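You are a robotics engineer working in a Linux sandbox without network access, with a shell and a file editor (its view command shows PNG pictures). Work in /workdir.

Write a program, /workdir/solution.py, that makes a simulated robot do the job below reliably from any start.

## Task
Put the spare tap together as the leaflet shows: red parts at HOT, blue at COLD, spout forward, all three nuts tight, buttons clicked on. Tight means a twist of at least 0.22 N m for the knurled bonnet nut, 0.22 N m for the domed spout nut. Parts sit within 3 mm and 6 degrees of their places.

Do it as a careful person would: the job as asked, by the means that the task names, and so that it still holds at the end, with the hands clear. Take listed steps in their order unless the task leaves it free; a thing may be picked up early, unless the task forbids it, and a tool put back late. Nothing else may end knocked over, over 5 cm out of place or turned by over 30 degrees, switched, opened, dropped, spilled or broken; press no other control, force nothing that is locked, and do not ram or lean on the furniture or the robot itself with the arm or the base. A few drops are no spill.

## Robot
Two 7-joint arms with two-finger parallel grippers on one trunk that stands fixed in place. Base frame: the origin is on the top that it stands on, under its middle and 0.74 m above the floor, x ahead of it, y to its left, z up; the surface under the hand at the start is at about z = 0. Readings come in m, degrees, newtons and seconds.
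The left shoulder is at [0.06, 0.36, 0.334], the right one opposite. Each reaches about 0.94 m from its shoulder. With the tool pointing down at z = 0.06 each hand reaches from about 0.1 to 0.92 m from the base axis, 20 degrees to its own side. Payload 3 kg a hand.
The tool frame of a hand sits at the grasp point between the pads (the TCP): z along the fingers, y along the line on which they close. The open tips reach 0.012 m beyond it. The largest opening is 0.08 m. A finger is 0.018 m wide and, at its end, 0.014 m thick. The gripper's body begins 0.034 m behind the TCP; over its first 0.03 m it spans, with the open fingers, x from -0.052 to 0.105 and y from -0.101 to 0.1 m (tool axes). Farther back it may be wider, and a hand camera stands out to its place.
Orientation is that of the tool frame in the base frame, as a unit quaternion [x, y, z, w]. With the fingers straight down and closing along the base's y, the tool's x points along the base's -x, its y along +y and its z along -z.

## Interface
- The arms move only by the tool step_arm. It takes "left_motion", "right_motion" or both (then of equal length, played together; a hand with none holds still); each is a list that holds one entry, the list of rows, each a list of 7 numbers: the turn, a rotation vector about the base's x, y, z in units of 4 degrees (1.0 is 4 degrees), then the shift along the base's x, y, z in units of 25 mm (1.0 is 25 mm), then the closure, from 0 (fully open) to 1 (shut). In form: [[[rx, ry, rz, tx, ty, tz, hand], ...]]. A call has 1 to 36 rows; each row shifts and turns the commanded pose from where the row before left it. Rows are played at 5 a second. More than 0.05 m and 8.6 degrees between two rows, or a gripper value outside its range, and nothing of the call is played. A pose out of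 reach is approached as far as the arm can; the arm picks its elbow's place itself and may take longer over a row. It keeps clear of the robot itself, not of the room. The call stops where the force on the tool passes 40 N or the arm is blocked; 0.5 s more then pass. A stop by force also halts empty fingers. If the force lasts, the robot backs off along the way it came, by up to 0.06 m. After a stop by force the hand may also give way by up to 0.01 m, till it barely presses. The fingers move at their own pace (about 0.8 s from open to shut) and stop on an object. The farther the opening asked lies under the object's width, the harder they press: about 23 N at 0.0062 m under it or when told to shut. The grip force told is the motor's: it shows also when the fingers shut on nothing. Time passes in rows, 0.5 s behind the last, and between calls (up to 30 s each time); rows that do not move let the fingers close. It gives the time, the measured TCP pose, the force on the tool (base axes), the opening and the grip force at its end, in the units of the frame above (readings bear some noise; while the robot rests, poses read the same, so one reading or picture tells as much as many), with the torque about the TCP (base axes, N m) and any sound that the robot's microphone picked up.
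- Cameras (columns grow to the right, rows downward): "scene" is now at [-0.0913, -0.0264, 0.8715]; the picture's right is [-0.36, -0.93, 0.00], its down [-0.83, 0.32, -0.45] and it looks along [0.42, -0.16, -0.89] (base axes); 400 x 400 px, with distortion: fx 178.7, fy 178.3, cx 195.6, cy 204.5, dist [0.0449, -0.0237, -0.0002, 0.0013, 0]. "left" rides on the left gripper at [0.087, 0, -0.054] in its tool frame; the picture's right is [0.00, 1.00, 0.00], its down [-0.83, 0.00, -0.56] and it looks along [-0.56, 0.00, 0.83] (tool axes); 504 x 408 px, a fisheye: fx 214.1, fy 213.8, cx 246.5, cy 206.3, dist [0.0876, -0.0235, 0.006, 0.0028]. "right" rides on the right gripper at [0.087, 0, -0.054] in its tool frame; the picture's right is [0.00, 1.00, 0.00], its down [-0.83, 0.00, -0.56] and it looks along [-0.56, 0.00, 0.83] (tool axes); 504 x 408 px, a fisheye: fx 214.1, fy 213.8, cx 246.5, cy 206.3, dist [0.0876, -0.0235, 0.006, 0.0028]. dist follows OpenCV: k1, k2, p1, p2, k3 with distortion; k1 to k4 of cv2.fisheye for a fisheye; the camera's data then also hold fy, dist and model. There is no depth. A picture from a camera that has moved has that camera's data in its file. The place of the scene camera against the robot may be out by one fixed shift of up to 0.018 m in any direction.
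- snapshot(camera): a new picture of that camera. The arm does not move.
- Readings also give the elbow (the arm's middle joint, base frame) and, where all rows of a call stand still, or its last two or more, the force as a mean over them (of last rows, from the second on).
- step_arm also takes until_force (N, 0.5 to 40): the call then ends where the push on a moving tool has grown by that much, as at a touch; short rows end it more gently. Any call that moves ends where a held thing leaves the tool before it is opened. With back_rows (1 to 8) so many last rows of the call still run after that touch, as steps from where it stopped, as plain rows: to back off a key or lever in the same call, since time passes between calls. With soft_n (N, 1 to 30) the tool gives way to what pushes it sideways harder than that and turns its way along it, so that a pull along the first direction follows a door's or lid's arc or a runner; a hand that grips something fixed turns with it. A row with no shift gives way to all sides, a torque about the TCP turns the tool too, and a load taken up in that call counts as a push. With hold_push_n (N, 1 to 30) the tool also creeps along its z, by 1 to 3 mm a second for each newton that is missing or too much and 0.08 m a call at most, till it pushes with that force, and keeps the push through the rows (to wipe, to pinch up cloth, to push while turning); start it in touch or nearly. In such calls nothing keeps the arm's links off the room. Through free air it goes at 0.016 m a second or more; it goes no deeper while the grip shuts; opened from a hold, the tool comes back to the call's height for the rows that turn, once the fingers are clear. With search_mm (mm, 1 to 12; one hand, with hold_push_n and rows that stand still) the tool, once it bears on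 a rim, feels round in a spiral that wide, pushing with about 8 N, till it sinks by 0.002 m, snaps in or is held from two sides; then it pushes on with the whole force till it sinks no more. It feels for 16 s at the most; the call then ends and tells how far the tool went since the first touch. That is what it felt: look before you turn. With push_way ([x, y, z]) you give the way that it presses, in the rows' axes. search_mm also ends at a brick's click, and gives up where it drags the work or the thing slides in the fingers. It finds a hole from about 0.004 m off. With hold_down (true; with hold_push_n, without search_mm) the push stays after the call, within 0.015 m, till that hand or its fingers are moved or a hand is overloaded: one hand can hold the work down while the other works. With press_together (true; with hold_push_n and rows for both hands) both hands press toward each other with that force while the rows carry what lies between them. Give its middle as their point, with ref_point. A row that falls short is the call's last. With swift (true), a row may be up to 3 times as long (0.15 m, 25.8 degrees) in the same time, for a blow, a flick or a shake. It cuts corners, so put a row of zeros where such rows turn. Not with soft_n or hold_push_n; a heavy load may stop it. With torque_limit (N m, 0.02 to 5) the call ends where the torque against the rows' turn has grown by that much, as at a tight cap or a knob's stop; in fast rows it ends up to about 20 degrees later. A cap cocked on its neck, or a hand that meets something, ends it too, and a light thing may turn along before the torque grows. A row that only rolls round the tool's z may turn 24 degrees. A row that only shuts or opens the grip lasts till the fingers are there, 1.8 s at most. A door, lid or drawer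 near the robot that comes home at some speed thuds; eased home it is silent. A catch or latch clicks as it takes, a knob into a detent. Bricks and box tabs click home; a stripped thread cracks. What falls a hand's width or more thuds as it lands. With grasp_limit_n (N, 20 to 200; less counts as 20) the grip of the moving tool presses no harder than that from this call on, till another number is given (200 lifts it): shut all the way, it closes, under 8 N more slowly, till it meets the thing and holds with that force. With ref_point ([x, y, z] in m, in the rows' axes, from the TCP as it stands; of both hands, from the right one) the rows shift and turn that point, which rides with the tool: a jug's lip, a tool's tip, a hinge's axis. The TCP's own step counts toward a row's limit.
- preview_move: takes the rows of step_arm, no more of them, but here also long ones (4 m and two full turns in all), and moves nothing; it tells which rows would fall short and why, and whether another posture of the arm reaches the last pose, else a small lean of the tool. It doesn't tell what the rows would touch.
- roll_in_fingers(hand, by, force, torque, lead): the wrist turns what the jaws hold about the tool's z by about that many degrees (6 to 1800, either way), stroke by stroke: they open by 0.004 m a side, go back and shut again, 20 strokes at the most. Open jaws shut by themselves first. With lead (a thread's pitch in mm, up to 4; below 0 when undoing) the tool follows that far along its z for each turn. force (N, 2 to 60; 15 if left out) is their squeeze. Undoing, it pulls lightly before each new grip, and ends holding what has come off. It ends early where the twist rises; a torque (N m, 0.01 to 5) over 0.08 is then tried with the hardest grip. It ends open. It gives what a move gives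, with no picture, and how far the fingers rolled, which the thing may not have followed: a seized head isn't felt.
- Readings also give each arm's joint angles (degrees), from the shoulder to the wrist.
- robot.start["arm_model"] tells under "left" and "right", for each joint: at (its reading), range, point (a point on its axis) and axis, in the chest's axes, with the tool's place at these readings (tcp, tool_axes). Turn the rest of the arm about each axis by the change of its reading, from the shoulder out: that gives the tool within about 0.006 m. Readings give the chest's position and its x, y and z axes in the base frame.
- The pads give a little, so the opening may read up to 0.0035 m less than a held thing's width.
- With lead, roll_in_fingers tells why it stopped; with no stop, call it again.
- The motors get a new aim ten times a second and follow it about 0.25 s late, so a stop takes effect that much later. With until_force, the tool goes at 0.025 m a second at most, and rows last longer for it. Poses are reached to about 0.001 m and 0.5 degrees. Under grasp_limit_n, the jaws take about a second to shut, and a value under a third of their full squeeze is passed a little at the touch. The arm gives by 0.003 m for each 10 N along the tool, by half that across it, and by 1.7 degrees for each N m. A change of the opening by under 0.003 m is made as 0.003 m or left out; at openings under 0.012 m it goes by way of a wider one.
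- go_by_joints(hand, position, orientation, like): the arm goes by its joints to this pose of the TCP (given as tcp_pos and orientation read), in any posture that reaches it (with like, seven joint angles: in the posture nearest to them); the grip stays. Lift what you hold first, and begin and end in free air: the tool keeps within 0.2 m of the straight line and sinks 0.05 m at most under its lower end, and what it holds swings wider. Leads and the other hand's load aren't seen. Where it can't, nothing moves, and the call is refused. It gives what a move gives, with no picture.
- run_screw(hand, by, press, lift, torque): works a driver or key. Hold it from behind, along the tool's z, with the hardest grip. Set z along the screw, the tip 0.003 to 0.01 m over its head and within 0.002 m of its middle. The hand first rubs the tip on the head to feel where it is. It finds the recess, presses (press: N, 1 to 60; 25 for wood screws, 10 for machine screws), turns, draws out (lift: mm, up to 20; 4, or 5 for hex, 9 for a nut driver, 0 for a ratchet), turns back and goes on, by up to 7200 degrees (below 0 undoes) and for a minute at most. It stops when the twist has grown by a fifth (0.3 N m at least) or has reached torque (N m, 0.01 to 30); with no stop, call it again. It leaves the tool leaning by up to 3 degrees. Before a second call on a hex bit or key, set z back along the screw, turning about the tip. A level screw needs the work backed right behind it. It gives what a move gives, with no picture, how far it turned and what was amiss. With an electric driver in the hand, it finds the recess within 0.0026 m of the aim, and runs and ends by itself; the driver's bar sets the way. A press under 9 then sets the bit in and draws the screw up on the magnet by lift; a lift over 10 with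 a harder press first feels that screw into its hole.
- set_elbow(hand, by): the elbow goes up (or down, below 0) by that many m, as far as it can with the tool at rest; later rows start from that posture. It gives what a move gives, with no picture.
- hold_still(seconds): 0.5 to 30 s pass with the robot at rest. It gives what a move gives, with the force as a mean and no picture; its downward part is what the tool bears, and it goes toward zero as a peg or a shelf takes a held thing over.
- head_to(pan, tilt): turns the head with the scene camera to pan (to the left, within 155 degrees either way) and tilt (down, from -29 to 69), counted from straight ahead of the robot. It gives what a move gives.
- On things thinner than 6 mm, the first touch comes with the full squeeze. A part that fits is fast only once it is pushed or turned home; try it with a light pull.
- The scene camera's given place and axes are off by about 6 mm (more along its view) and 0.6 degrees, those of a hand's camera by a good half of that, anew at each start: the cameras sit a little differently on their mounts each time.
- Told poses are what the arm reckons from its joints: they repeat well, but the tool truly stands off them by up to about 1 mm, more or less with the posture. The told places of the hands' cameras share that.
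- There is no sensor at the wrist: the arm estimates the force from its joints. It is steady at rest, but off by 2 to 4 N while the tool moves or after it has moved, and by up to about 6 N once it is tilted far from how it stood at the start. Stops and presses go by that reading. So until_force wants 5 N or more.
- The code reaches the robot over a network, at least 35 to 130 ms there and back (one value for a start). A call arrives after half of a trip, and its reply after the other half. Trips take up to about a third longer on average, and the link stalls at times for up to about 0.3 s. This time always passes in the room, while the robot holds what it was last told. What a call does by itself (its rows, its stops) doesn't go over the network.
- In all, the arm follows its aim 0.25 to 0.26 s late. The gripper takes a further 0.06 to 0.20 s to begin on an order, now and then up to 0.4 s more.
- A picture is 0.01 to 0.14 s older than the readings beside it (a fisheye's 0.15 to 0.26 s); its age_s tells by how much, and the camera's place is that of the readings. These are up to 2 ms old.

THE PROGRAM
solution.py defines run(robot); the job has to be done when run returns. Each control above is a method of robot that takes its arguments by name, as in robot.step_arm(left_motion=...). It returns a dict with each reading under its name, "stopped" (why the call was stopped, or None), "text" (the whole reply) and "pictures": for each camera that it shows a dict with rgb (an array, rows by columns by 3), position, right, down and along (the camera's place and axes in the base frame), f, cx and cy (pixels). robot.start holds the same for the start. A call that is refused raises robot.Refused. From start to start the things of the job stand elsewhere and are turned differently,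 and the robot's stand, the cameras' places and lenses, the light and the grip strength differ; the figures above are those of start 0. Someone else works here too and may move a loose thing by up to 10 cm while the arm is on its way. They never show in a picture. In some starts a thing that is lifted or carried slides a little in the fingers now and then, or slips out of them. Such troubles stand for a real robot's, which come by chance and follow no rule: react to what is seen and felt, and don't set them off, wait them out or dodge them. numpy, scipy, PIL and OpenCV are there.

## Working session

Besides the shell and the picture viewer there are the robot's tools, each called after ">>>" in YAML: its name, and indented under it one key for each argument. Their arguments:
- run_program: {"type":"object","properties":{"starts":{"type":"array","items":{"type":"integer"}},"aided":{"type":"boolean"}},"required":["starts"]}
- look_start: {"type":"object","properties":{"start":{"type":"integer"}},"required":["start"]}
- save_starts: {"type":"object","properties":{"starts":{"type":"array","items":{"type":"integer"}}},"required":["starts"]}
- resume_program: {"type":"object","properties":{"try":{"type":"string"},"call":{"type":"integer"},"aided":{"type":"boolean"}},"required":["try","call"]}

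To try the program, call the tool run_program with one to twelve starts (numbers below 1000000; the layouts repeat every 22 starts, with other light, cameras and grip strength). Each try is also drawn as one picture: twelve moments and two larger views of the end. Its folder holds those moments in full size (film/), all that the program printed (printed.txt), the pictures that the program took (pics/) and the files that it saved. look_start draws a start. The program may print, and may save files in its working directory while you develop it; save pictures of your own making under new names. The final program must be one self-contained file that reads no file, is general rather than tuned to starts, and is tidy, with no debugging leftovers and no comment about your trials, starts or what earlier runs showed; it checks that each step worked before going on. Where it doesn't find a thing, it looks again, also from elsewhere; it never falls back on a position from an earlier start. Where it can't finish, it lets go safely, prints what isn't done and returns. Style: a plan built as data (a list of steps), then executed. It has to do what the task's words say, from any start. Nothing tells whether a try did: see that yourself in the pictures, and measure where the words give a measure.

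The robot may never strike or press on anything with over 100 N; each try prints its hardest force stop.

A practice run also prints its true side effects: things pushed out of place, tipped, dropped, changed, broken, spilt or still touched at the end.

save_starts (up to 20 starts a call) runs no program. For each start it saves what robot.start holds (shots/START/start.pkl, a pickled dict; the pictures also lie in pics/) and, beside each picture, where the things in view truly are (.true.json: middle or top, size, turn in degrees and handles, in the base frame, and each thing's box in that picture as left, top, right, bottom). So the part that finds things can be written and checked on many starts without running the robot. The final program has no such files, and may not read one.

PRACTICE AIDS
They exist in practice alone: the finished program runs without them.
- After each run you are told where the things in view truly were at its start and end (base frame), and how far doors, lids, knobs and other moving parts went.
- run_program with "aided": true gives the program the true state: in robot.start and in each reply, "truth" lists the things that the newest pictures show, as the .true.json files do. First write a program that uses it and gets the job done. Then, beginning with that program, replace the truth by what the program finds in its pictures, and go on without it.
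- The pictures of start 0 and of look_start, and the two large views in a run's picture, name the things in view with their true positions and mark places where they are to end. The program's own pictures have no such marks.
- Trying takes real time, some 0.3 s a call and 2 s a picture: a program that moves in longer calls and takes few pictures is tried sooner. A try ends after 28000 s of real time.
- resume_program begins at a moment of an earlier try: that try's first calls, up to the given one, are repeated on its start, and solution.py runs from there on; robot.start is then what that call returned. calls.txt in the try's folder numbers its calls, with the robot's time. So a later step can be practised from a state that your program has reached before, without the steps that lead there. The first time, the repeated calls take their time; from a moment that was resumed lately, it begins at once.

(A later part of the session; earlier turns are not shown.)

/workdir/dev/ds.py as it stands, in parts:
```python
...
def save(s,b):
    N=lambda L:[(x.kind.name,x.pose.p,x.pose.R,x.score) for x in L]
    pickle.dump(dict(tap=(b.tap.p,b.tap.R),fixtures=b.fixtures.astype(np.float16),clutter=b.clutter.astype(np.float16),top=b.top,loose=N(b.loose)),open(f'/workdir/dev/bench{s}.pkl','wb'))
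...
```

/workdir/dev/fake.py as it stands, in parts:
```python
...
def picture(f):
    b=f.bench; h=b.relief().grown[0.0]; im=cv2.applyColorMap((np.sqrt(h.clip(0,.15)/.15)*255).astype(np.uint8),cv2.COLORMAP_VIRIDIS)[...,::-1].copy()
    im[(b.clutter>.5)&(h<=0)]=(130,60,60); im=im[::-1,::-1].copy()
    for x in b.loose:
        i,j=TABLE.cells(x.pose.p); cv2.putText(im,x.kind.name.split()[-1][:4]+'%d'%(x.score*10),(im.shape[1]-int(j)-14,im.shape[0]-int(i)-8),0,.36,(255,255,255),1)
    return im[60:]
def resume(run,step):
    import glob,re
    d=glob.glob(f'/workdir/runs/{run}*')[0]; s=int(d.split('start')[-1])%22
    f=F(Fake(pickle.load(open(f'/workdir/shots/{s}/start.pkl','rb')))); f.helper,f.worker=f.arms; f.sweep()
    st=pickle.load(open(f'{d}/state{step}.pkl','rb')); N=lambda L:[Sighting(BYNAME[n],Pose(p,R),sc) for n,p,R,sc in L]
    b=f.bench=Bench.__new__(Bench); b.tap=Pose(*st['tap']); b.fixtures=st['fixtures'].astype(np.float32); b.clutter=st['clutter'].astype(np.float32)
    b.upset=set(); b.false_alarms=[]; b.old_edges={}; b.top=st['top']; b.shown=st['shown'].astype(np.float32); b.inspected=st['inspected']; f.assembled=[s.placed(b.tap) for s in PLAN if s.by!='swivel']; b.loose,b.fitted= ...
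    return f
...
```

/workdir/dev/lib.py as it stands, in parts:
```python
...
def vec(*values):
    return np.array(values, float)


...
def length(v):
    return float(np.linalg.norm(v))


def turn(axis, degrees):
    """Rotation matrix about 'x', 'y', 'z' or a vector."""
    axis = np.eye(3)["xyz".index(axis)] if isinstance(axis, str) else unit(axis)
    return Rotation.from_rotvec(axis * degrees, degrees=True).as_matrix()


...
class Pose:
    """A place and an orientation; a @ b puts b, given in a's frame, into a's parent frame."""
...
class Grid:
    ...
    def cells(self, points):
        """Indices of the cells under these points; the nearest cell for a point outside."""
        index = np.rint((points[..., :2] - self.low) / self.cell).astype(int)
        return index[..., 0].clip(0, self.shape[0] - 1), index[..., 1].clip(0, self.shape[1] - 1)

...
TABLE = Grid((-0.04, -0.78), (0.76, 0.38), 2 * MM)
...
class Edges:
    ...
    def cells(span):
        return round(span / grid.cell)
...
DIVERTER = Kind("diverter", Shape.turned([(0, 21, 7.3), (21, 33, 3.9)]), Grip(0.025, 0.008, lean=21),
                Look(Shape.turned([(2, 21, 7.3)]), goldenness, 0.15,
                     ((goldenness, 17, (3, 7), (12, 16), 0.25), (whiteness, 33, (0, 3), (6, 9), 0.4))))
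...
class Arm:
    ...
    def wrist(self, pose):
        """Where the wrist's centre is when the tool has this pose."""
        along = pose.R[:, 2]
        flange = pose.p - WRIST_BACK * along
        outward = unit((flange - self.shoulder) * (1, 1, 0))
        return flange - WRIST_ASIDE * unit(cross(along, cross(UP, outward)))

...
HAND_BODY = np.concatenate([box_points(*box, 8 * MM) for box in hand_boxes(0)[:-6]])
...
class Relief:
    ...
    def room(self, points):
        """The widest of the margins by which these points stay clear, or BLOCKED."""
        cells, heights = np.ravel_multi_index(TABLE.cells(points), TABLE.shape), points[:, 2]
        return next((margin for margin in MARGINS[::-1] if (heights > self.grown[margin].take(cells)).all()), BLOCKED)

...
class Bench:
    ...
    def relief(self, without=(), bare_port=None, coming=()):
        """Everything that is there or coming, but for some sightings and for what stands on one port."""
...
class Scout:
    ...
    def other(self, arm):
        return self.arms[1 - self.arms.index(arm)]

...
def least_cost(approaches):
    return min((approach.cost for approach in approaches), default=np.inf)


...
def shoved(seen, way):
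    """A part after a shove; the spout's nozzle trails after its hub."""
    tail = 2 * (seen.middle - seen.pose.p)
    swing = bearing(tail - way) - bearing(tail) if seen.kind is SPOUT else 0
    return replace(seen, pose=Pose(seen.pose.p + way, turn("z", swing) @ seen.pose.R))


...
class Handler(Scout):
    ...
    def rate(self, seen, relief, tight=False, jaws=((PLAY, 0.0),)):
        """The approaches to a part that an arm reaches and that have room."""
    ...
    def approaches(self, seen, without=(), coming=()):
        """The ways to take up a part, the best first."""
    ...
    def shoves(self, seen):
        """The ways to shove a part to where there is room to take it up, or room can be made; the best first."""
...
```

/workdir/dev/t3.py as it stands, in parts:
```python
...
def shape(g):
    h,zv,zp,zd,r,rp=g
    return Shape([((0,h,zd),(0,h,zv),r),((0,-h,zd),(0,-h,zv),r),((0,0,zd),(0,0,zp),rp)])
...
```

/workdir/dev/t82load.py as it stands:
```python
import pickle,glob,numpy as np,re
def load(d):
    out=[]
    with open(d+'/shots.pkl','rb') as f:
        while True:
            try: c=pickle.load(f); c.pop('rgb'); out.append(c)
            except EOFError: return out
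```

```bash
cd /workdir; cat src/d_tumbled.py; sed -n 1,75p src/d_parts.py
```

```text
# ---------------------------------------------------------------- parts that may have tumbled

KNOB_BORE = Shape.turned([(0, 0.1, 4.7)])


def edginess(views, grid, foot):
    """From 0 to 1, how sharply the colour changes just over this level."""
    return fuse(views, grid, foot + 0.008, lambda layer: [np.hypot(*layer.edge)], screened=not foot)[0]


def outlined(views, kind, pose, shifts=((0, 0, 0),)):
    ways = (None, 7), (kind.look.tone, kind.look.contrast)
    return np.mean([silhouette(views, kind.shape, pose, tone, contrast, shifts) for tone, contrast in ways], axis=0)


def sight_among(views, kind, poses, reach):
    """The best of these poses, moved onto the part's outline; also gives the share of that which edges draw."""
    shifts = level_shifts(reach, 1.5 * MM)
    scores = np.array([outlined(views, kind, pose, shifts) for pose in poses])
    best, shift = np.unravel_index(scores.argmax(), scores.shape)
    pose, share = fit_pose(views, kind.shape, poses[best] + shifts[shift], [0.003, 0.003, 0.001, FIXED, FIXED, 0.1],
                           (2.5, 1.5, 1.5), creases=False)
    score = float(outlined(views, kind, pose)[0] * ramp(share, 0.05, kind.look.crisp))
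    return Sighting(kind, pose + UP * (poses[best].p[2] - pose.p[2]), score, fallen=bool(pose.R[2, 2] < 0.9)), share


def sight_at_rest(views, kind, place, reach=0.014, step=15):
    """A part near this place, in the attitude whose outline fits best; one that stands is given as upright."""
    def attitudes(tilt):
        return [settled(kind, turn("z", yaw) @ turn("y", tilt)) + place for yaw in range(0, 360 if tilt % 180 else 1, step)]
    seen, _ = max((sight_among(views, kind, attitudes(tilt), reach) for tilt in (0, 180, *kind.lies)),
                  key=lambda fit: fit[0].score * fit[1])
    return replace(seen, pose=Pose(vec(*seen.pose.p[:2], place[2])), fallen=False) if abs(seen.pose.R[2, 2]) > 0.9 else seen


def sight_strays(views, kind, grid, foot, news):
    """Parts of this kind, however they lie, at the spots of a level where the most edges are new."""
    spots = cv2.GaussianBlur(np.float32(news), (0, 0), 0.8 * max(kind.radius, kind.height / 2) / grid.cell)
    found = [sight_at_rest(near, kind, vec(*xy, foot)) for _, xy in grid.peaks(spots, 0.014, 0.08)[:5]
             for near in [nearest_views(views, vec(*xy, foot + 0.01), 4)] if near]
    return [seen for seen in found if seen.score > 0.3]


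def countersunk(view, pose):
    """How much the knob's bore at this pose looks countersunk, as it is at the foot: ragged, and lit on its far side."""
    shifts = level_shifts(0.004, 0.2 * MM) @ pose.R.T
    scores = silhouette([view], KNOB_BORE, pose, brightness, -1.0, shifts)
    face = pose + shifts[scores.argmax()]
    rays = np.array([turn("z", bearing(face.local(view.pose.p)) + angle)[:, 0] for angle in range(0, 360, 10)])
    colours, shown = view.colours(face @ np.multiply.outer(np.arange(2.5, 7.5, 0.2) * MM, rays))
    grey = colours.mean(-1)
    dark, light = np.median(grey[0]), np.median(grey[-8:])
    if not shown.all() or scores.max() < 0.25 or light <= dark:
        return 0.0
    radii = 0.2 * np.minimum.accumulate(ramp((grey - dark) / (light - dark), 0.6, 0.4)).sum(0)
    waves = np.fft.rfft(radii) / 18
    return float(np.clip(3 * (length(waves[3:]) - waves[2].real - 0.25), -0.5, 1.5))


def shows_foot(views, seen):
    """How much the end that this sighting takes for the foot looks like it; 0 if no picture shows that end."""
    def facing(least, most):
        return [view for view in views if least <= angle_between(seen.pose.p - view.pose.p, seen.pose.R[:, 2]) < most]
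    if seen.kind is KNOB:
        return sum(countersunk(view, seen.pose) for view in facing(33, 66))
    mouth = Shape.turned([(0, 0.1, seen.kind.mouth)])
    return sum(silhouette([view], mouth, seen.pose, brightness, -0.25, level_shifts(0.001, 0.5 * MM)).max() - 0.4 for view in facing(0, 60))


def right_way_round(views, seen, expected):
    """The sighting, turned end for end if its ends show so; in doubt its axis is nearer the expected one."""
    pose = seen.pose @ Pose(UP * seen.kind.height, turn("x", 180))
    ways = [seen, replace(seen, pose=pose, fallen=True)] if seen.kind.mouth else [seen]
    return max(ways, key=lambda way: len(ways) == 1 or shows_foot(views, way) + 0.1 * way.pose.R[:, 2] @ expected)


# ---------------------------------------------------------------- the small parts

@dataclass(frozen=True)
class Look:
    """What stands out of a part in a picture: a face, by its tone and that much contrast, and marks.

    A mark is (tone, height, band of radii, band to compare it with, contrast between the two), in mm.
    crisp is the share of the outline that edges draw in a good picture.
    """
    face: Shape
    tone: object
    contrast: float
    marks: tuple
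    crisp: float = 0.28


@dataclass(frozen=True)
class Grip:
    """The fingertips' height over the part's foot, the width there, the squeeze, the most lean and the most give."""
    height: float
    width: float
    squeeze: float = 200.0
    lean: float = 30.0
    give: float = 0.0055


@dataclass(frozen=True, eq=False)
class Kind:
    name: str
    shape: Shape
    grip: Grip
    look: Look
    mouth: float = 0.0      # the radius of the opening under a part that has a right way up, in mm
    lies: tuple = (90,)     # the tilts at which it rests on its side

    @property
    def height(self):
        """At the axis that it stands or turns on."""
        return self.shape.skin[np.linalg.norm(self.shape.skin[:, :2], axis=1) < 0.02, 2].max()

    @property
    def radius(self):
        return max(radius for _, _, radius in self.shape.pieces)


@dataclass(eq=False)
class Sighting:
    kind: Kind
    pose: Pose
    score: float = 1.0
    fallen: bool = False        # a small part that lies on its side or upside down
    examined: bool = True       # whether it is known which way up it is

    @property
    def width(self):
        return 2 * self.kind.radius if self.fallen else self.kind.grip.width

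    @property
    def skin(self):
        return self.pose @ self.kind.shape.skin

    @property
    def core(self):
        """Some points just inside the skin, which nothing touches when the part slides along a thing."""
        shape = self.kind.shape
        return self.pose @ (shape.skin - 2.5 * MM * shape.normals)[::7] + UP * 2 * MM

    @property
    def middle(self):
        return self.pose @ self.kind.shape.skin.mean(0)


def cartridge(name, colour):
    shape = Shape.turned([(0, 14, 8.5), (14, 16.5, 12.1), (16.5, 58.6, 4.4)])
    marks = (colour, 15, (0, 11), (18, 22), 0.6), (colour, 55, (0, 3), (18, 22), 0.5)
```

```bash
cd /workdir; sed -n 75,171p src/d_parts.py; sed -n '655,700p' runs/056_start106/calls.log | cut -c1-180 | grep -v "snapshot\|set_elbow" | head -24; sed -n '723,745p' runs/056_start106/calls.log | cut -c1-260 | grep -v "snapshot\|set_elbow"; cd dev; cat show.py; python - <<'E'
from t82load import load
S=load('/workdir/runs/056_start106')
print([(c['n'],c['tag']) for c in S if 637<c['n']<715])
E
```

```text
    marks = (colour, 15, (0, 11), (18, 22), 0.6), (colour, 55, (0, 3), (18, 22), 0.5)
    return Kind(name, shape, Grip(0.042, 0.009), Look(shape, colour, 0.4, marks), lies=(61, 100))


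def button(name, colour):
    shape = Shape.turned([(0, 9.2, 8.6)])
    return Kind(name, shape, Grip(0.002, 0.018), Look(shape, colour, 0.4, ((colour, 7, (0, 7), (11, 14), 0.6),)), mouth=4.6)


SEAT = Kind("rubber seat", Shape.turned([(0, 11, 8.7)], [(11, 3.8)]), Grip(0.006, 0.0175, squeeze=20, give=0.009),
            Look(Shape.turned([(0, 11, 8.7)]), darkness, 0.3, ((darkness, 8, (3, 8), (11, 15), 0.45),)))
RED_CARTRIDGE, BLUE_CARTRIDGE = cartridge("red cartridge", red), cartridge("blue cartridge", blue)
BONNET_NUT = Kind("bonnet nut", Shape.turned([(0, 15, 16.8)], [(15, 6.7)]), Grip(0.009, 0.035, lean=0),
                  Look(Shape.turned([(14.5, 15, 16.8)], [(15, 6.7)]), whiteness, 0.3,
                       ((whiteness, 15, (9, 15), (20, 24), 0.45), (whiteness, 15, (8, 11), (0, 4), 0.7))), mouth=13.4)
KNOB = Kind("knob", Shape.turned([(0, 5, 20.4), (5, 29.4, 22.4)], [(31.9, 4.4)]), Grip(0.014, 0.046),
            Look(Shape.turned([(4, 30, 21.5)], [(31.9, 4.4)]), whiteness, 0.07,
                 ((whiteness, 28, (7, 17), (28, 33), 0.15), (whiteness, 32, (6, 12), (0, 2.5), 0.4)), crisp=0.15), mouth=6.4)
RED_BUTTON, BLUE_BUTTON = button("red button", red), button("blue button", blue)
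DIVERTER = Kind("diverter", Shape.turned([(0, 21, 7.3), (21, 33, 3.9)]), Grip(0.025, 0.008, lean=21),
                Look(Shape.turned([(2, 21, 7.3)]), goldenness, 0.15,
                     ((goldenness, 17, (3, 7), (12, 16), 0.25), (whiteness, 33, (0, 3), (6, 9), 0.4))))
RING = Kind("bearing ring", Shape.turned([(0, 7, 18.9)], [(0, 13.4), (7, 13.4)]), Grip(0.001, 0.038),
            Look(Shape.turned([(5, 7, 18.9)], [(5, 13.4), (7, 13.4)]), whiteness, 0.3,
                 ((whiteness, 7, (14.5, 18), (21, 25), 0.45), (whiteness, 7, (14.5, 18), (7, 11), 0.45))))
DOMED_NUT = Kind("domed nut", Shape.turned([(0, 19.5, 19), (19.5, 22, 17.2)]), Grip(0.004, 0.038, lean=0),
                 Look(Shape.turned([(20, 21.5, 17.4)]), whiteness, 0.3,
                      ((whiteness, 22, (0, 6), (22, 26), 0.45), (whiteness, 22, (11, 16), (20, 24), 0.45))), mouth=13.4)
KINDS = (SEAT, RED_CARTRIDGE, BLUE_CARTRIDGE, BONNET_NUT, KNOB, RED_BUTTON, BLUE_BUTTON, DIVERTER, RING, DOMED_NUT)
CERTAIN, SURE, LIKELY, FAINT = 0.72, 0.65, 0.48, 0.22       # scores of sightings


def upright(views):
    """The spread for fitting a thing that stands; several views also tell how far the camera's height is out."""
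    return [0.003, 0.003, 0.0012 if len(views) > 1 else FIXED] + [FIXED] * 3


def mark_maps(views, kinds, grid, foot=0.0):
    """For each kind, how well its marks show over each cell, from 0 to 1."""
    def show(layer, marks):
        tones = {tone: tone(layer.rgb) for tone in {mark[0] for mark in marks}}
        return [np.tanh((layer.mean(tones[tone], *vec(*inside) * MM) - layer.mean(tones[tone], *vec(*outside) * MM)) / contrast)
                for tone, _, inside, outside, contrast in marks]
    every, maps = {mark for kind in kinds for mark in kind.look.marks}, {}
    for height in {mark[1] for mark in every}:
        marks = [mark for mark in every if mark[1] == height]
        shown = fuse(views, grid, foot + height * MM, functools.partial(show, marks=marks), len(marks), 0.018, 0.5)
        maps.update(zip(marks, shown.clip(0)))
    return {kind: np.prod([maps[mark] for mark in kind.look.marks], axis=0) ** (1 / len(kind.look.marks)) for kind in kinds}


def sight(views, kind, pose, reaches):
    """A part drawn onto the edges near this pose, scored by how well its outline shows."""
    look = kind.look
    fitted, share = fit_pose(views, kind.shape, pose, upright(views), reaches)
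    score = silhouette(views, look.face, fitted, look.tone, look.contrast)[0] * ramp(share, 0.05, look.crisp)
    return Sighting(kind, Pose(vec(*fitted.p[:2], pose.p[2])), float(score))


def overlap(one, other):
    return length((one.middle - other.middle)[:2]) < 0.8 * (one.kind.radius + other.kind.radius)


def sight_parts(views, grid, known):
    """The small parts that stand on the table, outside the known cells; the best seen first."""
    found = []
    for kind, marks in mark_maps(views, KINDS, grid).items():
        for score, xy in grid.peaks(marks * ~known, 0.012, 0.4)[:8]:
            near = nearest_views(views, vec(*xy, 0), 4)
            if near:
                found.append(sight(near, kind, Pose(vec(*xy, 0)), (3, 2, 1.5)))
                found[-1].score *= score
    kept = []
    for seen in sorted(found, key=lambda seen: -seen.score):
        if seen.score > FAINT and not any(overlap(seen, other) for other in kept):
            kept.append(seen)
    return kept


def settled(kind, R):
    """A part's pose on the table in this orientation, with its middle over the origin."""
    skin = kind.shape.skin @ R.T
    return Pose(-vec(*skin[:, :2].mean(0), skin[:, 2].min()), R)


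def level_shifts(reach, step=0.6 * MM):
    steps = np.arange(-reach, reach + step / 2, step)
    return np.array([(x, y, 0) for x in steps for y in steps if np.hypot(x, y) <= reach])


def sight_again(views, seen, reach=0.006):
    """A part's exact place, near where it was seen."""
    look, shifts = seen.kind.look, level_shifts(reach)
    pose = seen.pose + shifts[silhouette(views, look.face, seen.pose, look.tone, look.contrast, shifts).argmax()]
    return sight(views, seen.kind, pose, (2.5, 2, 1.5))


624 907 take r 2 rz0 dz0.0 c1.00  [ 407.4 -555.7   37.4] F [ 1.7 -0.2  0.6] Tz0.06 op7.1 gf24  
625 908 take r 2 rz0 dz4.0 c1.00  [ 407.5 -555.6   40.7] F [ 1.9  0.3 -1.1] Tz-0.04 op7.1 gf24  
626 910 take r 5 rz0 dz36.0 c1.00  [ 406.8 -555.5   76.6] F [ 2.3  0.9 -0.7] Tz0.02 op7.1 gf24  
627 911 carry_out r 1 rz0 dz0.0 c1.00  [ 406.8 -555.5   76.5] F [ 2.2  1.  -0.6] Tz0.02 op7.1 gf24  
## [628 911s]    held true-est [-1.3  0.8 -1. ] tilt 0/0 op7.1
630 914 come_over r 16 rz53 dz91.1 c1.00  [ 464.4 -302.6  170.7] F [ 1.  -0.4 -0.7] Tz0.06 op0.0 gf19 ['heard: thud', 'stopped in row 12 (right hand): the held thing left the tool'
## [630 914s] TROUBLE the right arm was stopped: stopped in row 12 (right hand): the held thing left the tool; t @ carry_out>come_over>try_go>follow
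631 915  l 3 rz0 dz0.0 c0.00  [239.1 672.  358.7] F [-0.6  0.8  0. ] Tz0.22 op80.0 gf0  
632 916  r 3 rz0 dz0.0 c1.00  [ 464.4 -302.7  170.6] F [ 1.1 -0.4 -0.8] Tz0.06 op0.0 gf18  
633 918  r 1 rz0 dz0.0 c0.77  [ 464.4 -302.7  170.6] F [ 1.2 -0.4 -0.8] Tz0.06 op18.0 gf0  
635 922  r 18 rz-118 dz189.3 c0.77  [ 239.9 -672.2  359.8] F [ 0.8  0.1 -1.3] Tz-0.06 op18.0 gf0  
## [637 924s]   scan [ 464.4 -302.6  147.9]
639 932 scan r 36 rz172 dz-191.4 c0.00  [ 501.5 -229.7  169.3] F [-0.3 -0.5 -1.3] Tz0.02 op79.8 gf0  
640 933 scan r 2 rz-0 dz-25.0 c0.00  [ 501.3 -229.9  143.4] F [ 0.3 -0.7 -1.1] Tz0.02 op79.8 gf0  
641 934 scan r 1 rz0 dz0.0 c0.00  [ 501.3 -230.1  143.5] F [ 0.3 -0.8 -1.2] Tz0.00 op79.8 gf0  
644 936 scan r 7 rz0 dz-0.0 c0.00  [ 382.  -250.4  143.8] F [ 1.1  0.3 -0.9] Tz-0.11 op79.8 gf0  
645 937 scan r 1 rz0 dz0.0 c0.00  [ 382.  -250.4  143.9] F [ 1.2  0.3 -0.9] Tz-0.10 op79.8 gf0  
648 940 scan r 12 rz-29 dz29.1 c0.00  [ 476.3 -295.6  172.7] F [0.7 0.  0.3] Tz-0.05 op79.8 gf0  
649 941 scan r 1 rz0 dz0.0 c0.00  [ 476.3 -295.6  172.8] F [0.7 0.  0.3] Tz-0.04 op79.8 gf0  
652 950 examine r 25 rz-150 dz187.7 c0.00  [ 240.1 -671.9  361.3] F [ 1.4  0.2 -0.9] Tz0.09 op79.8 gf0  
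654 958 examine l 36 rz-244 dz-139.5 c0.00  [308.1 100.7 218.1] F [0.7 2.1 1.2] Tz0.25 op80.0 gf0  
655 964 examine l 24 rz-55 dz-155.8 c0.00  [ 306.7 -339.1   62.9] F [0.4 1.4 1.1] Tz0.26 op80.0 gf0  
657 967 examine l 1 rz0 dz0.0 c0.00  [ 306.7 -339.2   62.8] F [1.2 0.6 0. ] Tz0.23 op80.0 gf0  
660 976 examine l 36 rz146 dz208.9 c0.00  [417.8 317.8 271.9] F [ 0.7 -0.5  0.8] Tz0.25 op80.0 gf0  
## [701 1064s]   close diverter [ 414.7 -149.3] right lean15 None
## [701 1064s]   scan [ 428.4 -145.6   57.2]
703 1069 scan r 16 rz15 dz35.3 c0.00  [377.  -57.4 143.9] F [ 0.4  0.4 -0.9] Tz0.05 op79.8 gf0  
704 1070 scan r 1 rz0 dz0.0 c0.00  [377.  -57.5 144. ] F [ 0.2  0.4 -0.9] Tz0.05 op79.8 gf0  
707 1074 scan r 17 rz-58 dz29.1 c0.00  [ 431.8 -140.   172.8] F [1.1 0.5 0.5] Tz0.02 op79.8 gf0  
708 1075 scan r 1 rz0 dz0.0 c0.00  [ 431.8 -140.   172.8] F [1.1 0.5 0.5] Tz0.01 op79.8 gf0  
711 1080 scan r 20 rz120 dz0.0 c0.00  [ 422.5 -145.4  172.9] F [ 1.1  0.2 -0.2] Tz0.12 op79.8 gf0  
712 1080 scan r 1 rz0 dz0.0 c0.00  [ 422.6 -145.4  173. ] F [ 1.2  0.1 -0.2] Tz0.14 op79.8 gf0  
## [713 1080s] TROUBLE no arm finds a way to the diverter @ carry_out>fetch>take>come_down
714 1104  l 3 rz0 dz0.0 c0.00  [239.9 672.1 359.9] F [0.5 0.9 0. ] Tz0.15 op80.0 gf0  
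715 1105  r 3 rz0 dz0.0 c0.00  [ 422.6 -145.4  173. ] F [ 1.2  0.3 -0.2] Tz0.11 op79.8 gf0  
717 1113  r 36 rz-239 dz187.7 c0.00  [ 239.6 -672.1  361.8] F [ 1.7  0.  -0.4] Tz0.10 op79.8 gf0  
718 1114  r 1 rz-0 dz-1.8 c0.00  [ 240.6 -671.3  360.1] F [ 1.4 -0.1  0.1] Tz0.10 op79.8 gf0  
## [719 1115s] STEP 10 diverter on the post
## [719 1115s] TROUBLE no arm finds a way to the diverter @ carry_out>fetch>take>come_down
720 1130  l 3 rz0 dz0.0 c0.00  [239.8 672.2 359.9] F [0.2 1.2 0.1] Tz0.21 op80.0 gf0  
721 1131  r 3 rz0 dz0.0 c0.00  [ 240.7 -671.4  360.3] F [ 1.5 -0.4  0. ] Tz0.10 op79.8 gf0  
## [721 1131s] STEP 10 diverter on the post
## [721 1131s]   scan [440.5 -97.8  75.7]
import pickle,cv2,numpy as np,sys,glob
from PIL import Image
d=glob.glob('/workdir/runs/'+sys.argv[1]+'*')[0]; want=[int(x) for x in sys.argv[2:]]; ims=[]
with open(d+'/shots.pkl','rb') as f:
    while True:
        try: c=pickle.load(f)
        except EOFError: break
        if c['n'] in want: ims.append(cv2.imdecode(c['rgb'],1))
while len(ims)>1 and len(ims)%2: ims.append(ims[0]*0)
Image.fromarray(np.vstack([np.hstack(ims[i:i+2]) for i in range(0,len(ims),2)])).save('/tmp/a.png')
[(642, 'scan'), (646, 'scan'), (650, 'scan'), (658, 'examine'), (667, 'examine'), (671, 'examine'), (675, 'examine'), (680, 'examine'), (684, 'examine'), (688, 'examine'), (692, 'examine'), (698, 'look_closely'), (701, 'look_closely'), (705, 'scan'), (709, 'scan'), (713, 'scan')]
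```

```bash
cd /workdir/dev; python show.py 056_start106 658 667 671 680
```

```text
(no output)
```

View /tmp/a.png

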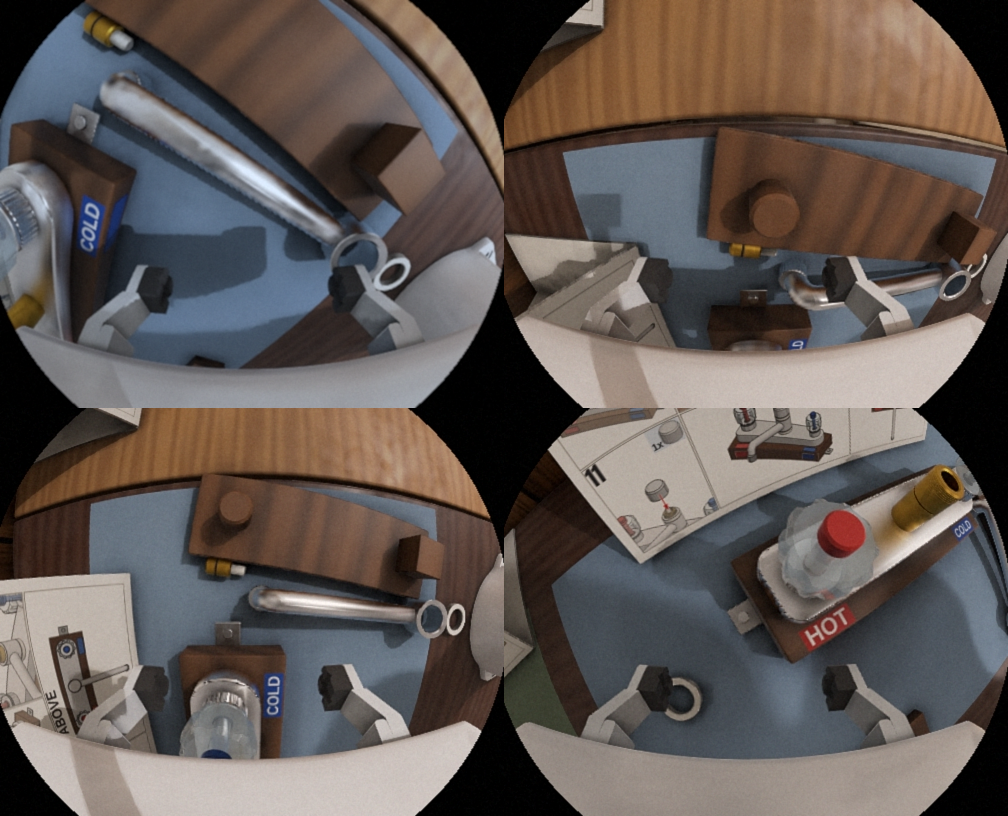

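```bash
cd /workdir/dev; export OMP_NUM_THREADS=1 OPENBLAS_NUM_THREADS=1; cat > t100.py <<'E'
from fake import *
f=resume('056_start106',10); b=f.bench
for x in b.loose: print(x.kind.name,(x.pose.p*1000).round(),round(x.score,2),round(x.pose.R[2,2],2))
d=max((x for x in b.loose if x.kind is DIVERTER and x.pose.p[1]<-.39),key=lambda x:x.score); d.fallen=True; d.score=.8
b.loose=[x for x in b.loose if x.kind is not DIVERTER]+[d]
im=picture(f); i,j=TABLE.cells(d.middle); print(im.shape,i,j)
I,J=im.shape[0]+60-i-60,im.shape[1]-j
from PIL import Image
Image.fromarray(cv2.resize(im[max(I-110,0):I+130,J-130:J+130],None,fx=3,fy=3,interpolation=cv2.INTER_NEAREST)).save('/tmp/a.png')
t=time.time(); A=f.approaches(d); print('appr',len(A),least_cost(A),time.time()-t)
t=time.time(); S=f.shoves(d); print('shoves',len(S),least_cost(S),time.time()-t)
fixed, others, everything = (b.relief(without=things) for things in (b.loose, [d], []))
for heading in range(0,360,15):
  for distance in (0.025,0.045,0.07):
    way = turn("z", heading) @ vec(distance, 0, 0); shifts = np.linspace(0, way, 6)
    sc=others.room(np.concatenate([shoved(d, shift).core for shift in shifts[1:]]))
    if sc>=0: print(heading,distance,sc,least_cost(f.rate(shoved(d, way), others)),least_cost(f.rate(shoved(d, way), fixed)))
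E
python t100.py
```

```text
spout [ 240. -366.    2.] 0.85 0.98
bearing ring [ 173. -362.    0.] 0.94 1.0
diverter [238. 310.   0.] 0.25 1.0
rubber seat [430. 269.   0.] 0.22 1.0
bearing ring [408.  36.   0.] 0.9 1.0
rubber seat [ 465. -414.    0.] 0.45 1.0
rubber seat [ 414. -406.    0.] 0.33 1.0
knob [ 524. -154.    0.] 0.29 1.0
knob [ 387. -396.    0.] 0.24 1.0
rubber seat [419. -51.   0.] 0.26 1.0
rubber seat [459. -60.   0.] 0.24 1.0
knob [ 335. -389.    0.] 0.28 1.0
domed nut [415. 117.   0.] 0.93 1.0
rubber seat [ 546. -565.    0.] 0.37 1.0
knob [ 685. -492.    0.] 0.29 1.0
rubber seat [ 469. -492.    0.] 0.25 1.0
knob [524. 195.   0.] 0.22 1.0
diverter [ 456. -413.    7.] 0.6 0.0
(340, 581, 3) 241 184
appr 0 inf 0.4133319854736328
shoves 0 inf 6.224899768829346
0 0.025 0.0 inf inf
0 0.045 0.0 inf inf
0 0.07 0.002 32.39113200364024 18.891132003640234
15 0.025 0.002 inf inf
15 0.045 0.002 inf inf
15 0.07 0.005 32.24508824940645 18.745088249406443
30 0.025 0.002 inf inf
30 0.045 0.005 40.13085285533083 40.13085285533083
30 0.07 0.005 33.70194967950121 33.70194967950121
45 0.025 0.002 inf inf
45 0.045 0.005 39.34230092924381 39.34230092924381
45 0.07 0.01 inf inf
60 0.025 0.002 80.52676723864153 80.52676723864153
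60 0.045 0.005 68.71907748458848 68.71907748458848
60 0.07 0.0 inf inf
75 0.025 0.002 inf inf
75 0.045 0.0 inf inf
90 0.025 0.002 inf inf
150 0.025 0.0 inf inf
165 0.025 0.0 inf inf
165 0.045 0.0 inf inf
```

View /tmp/a.png

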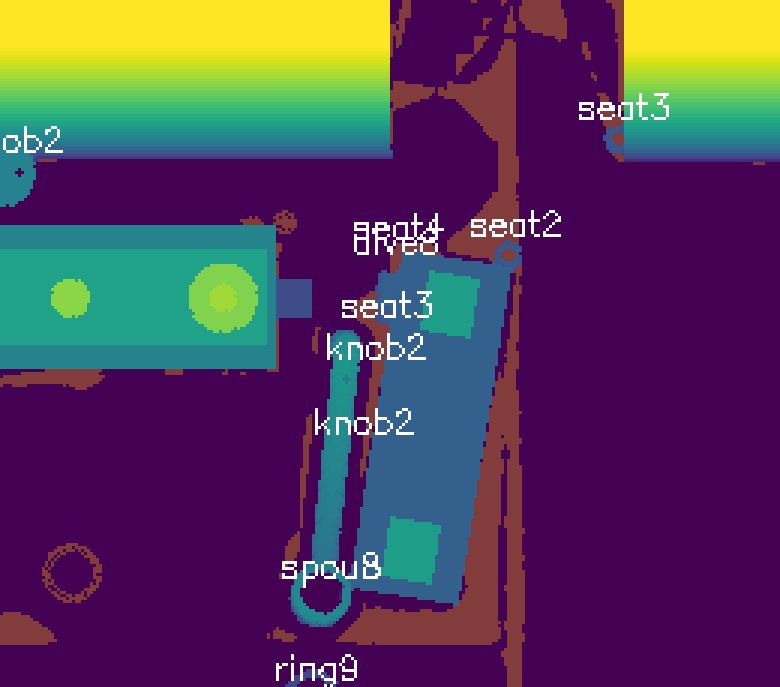

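```bash
cd /workdir/dev; export OMP_NUM_THREADS=1 OPENBLAS_NUM_THREADS=1; grep -n "\.width" ../src/*.py | grep -v "grip.width" | cut -c1-200; cat > t101.py <<'E'
from fake import *
from t82load import load
import glob
f=resume('056_start101',1); L,Rr=f.arms
rows=[]
for d in sorted(glob.glob('/workdir/runs/05[0156]_*')):
    for c in load(d):
        a=L if c['side']=='left' else Rr; o=f.other(a); P=Pose(c['p'],c['R'])
        w=a.wrist(P); dist=length(w-o.shoulder); hb=np.hypot(*((P@HAND_BODY)[:,:2]-o.shoulder[:2]).T).min()
        if dist<.33: rows.append((round(dist,3),round(length((w-o.shoulder)[:2]),3),round(hb,3),d[-10:],c['n'],c['tag'],c['side'],(c['p']*1000).round()))
for r in sorted(rows,key=lambda r:r[0])[:25]: print(*r)
print(len(rows))
E
python t101.py
```

```text
../src/j_handle.py:179:        width, grasps = seen.width, spout_grasps if seen.kind is SPOUT else righting_grasps if seen.fallen else part_grasps
../src/j_handle.py:265:            arm.closure = 1 - max(seen.width + PLAY, approach.opening) / FULL_OPENING
../src/j_handle.py:341:        arm.set_opening(seen.width + PLAY)
0.201 0.194 0.114 50_start39 643 look_closely left [ 232. -325.   73.]
0.23 0.23 0.084 50_start57 282 examine left [ 198. -270.  123.]
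0.23 0.225 0.077 50_start57 416 scan left [ 217. -294.  172.]
0.231 0.231 0.086 50_start57 327 examine left [ 197. -268.  122.]
0.233 0.233 0.087 6_start101 334 examine left [ 198. -268.  122.]
0.234 0.234 0.088 50_start57 383 examine left [ 199. -266.  124.]
0.234 0.234 0.088 50_start57 441 examine left [ 200. -266.  122.]
0.238 0.237 0.121 51_start81 143 scan right [299. 292. 154.]
0.24 0.235 0.089 55_start96 128 scan left [ 208. -271.  172.]
0.244 0.233 0.099 51_start81 618 look_closely left [ 235. -337.   76.]
0.246 0.24 0.143 51_start77 693 look_closely left [ 246. -265.   74.]
0.25 0.25 0.15 50_start27 327 look_closely right [314. 331. 111.]
0.252 0.239 0.131 6_start106 869 examine left [ 305. -340.   64.]
0.254 0.24 0.132 6_start106 773 examine left [ 305. -339.   63.]
0.255 0.25 0.106 50_start27 548 look_closely right [187. 278.  99.]
0.255 0.254 0.172 50_start39 563 scan right [310. 174. 143.]
0.255 0.254 0.17 55_start92 555 examine right [300. 159.  94.]
0.255 0.242 0.133 6_start106 658 examine left [ 307. -339.   63.]
0.258 0.256 0.109 50_start39 318 look_closely right [184. 268. 116.]
0.258 0.258 0.197 51_start81 130 look_closely right [307. 303. 108.]
0.258 0.258 0.135 55_start96 291 look_closely right [175. 208. 114.]
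0.259 0.248 0.221 51_start77 250 examine left [ 365. -373.   62.]
0.26 0.255 0.14 51_start81 320 look_closely right [196. 218.  80.]
0.261 0.261 0.21 51_start81 137 scan right [404. 288. 155.]
0.262 0.26 0.086 51_start77 617 look_closely left [  94. -233.  116.]
141
```

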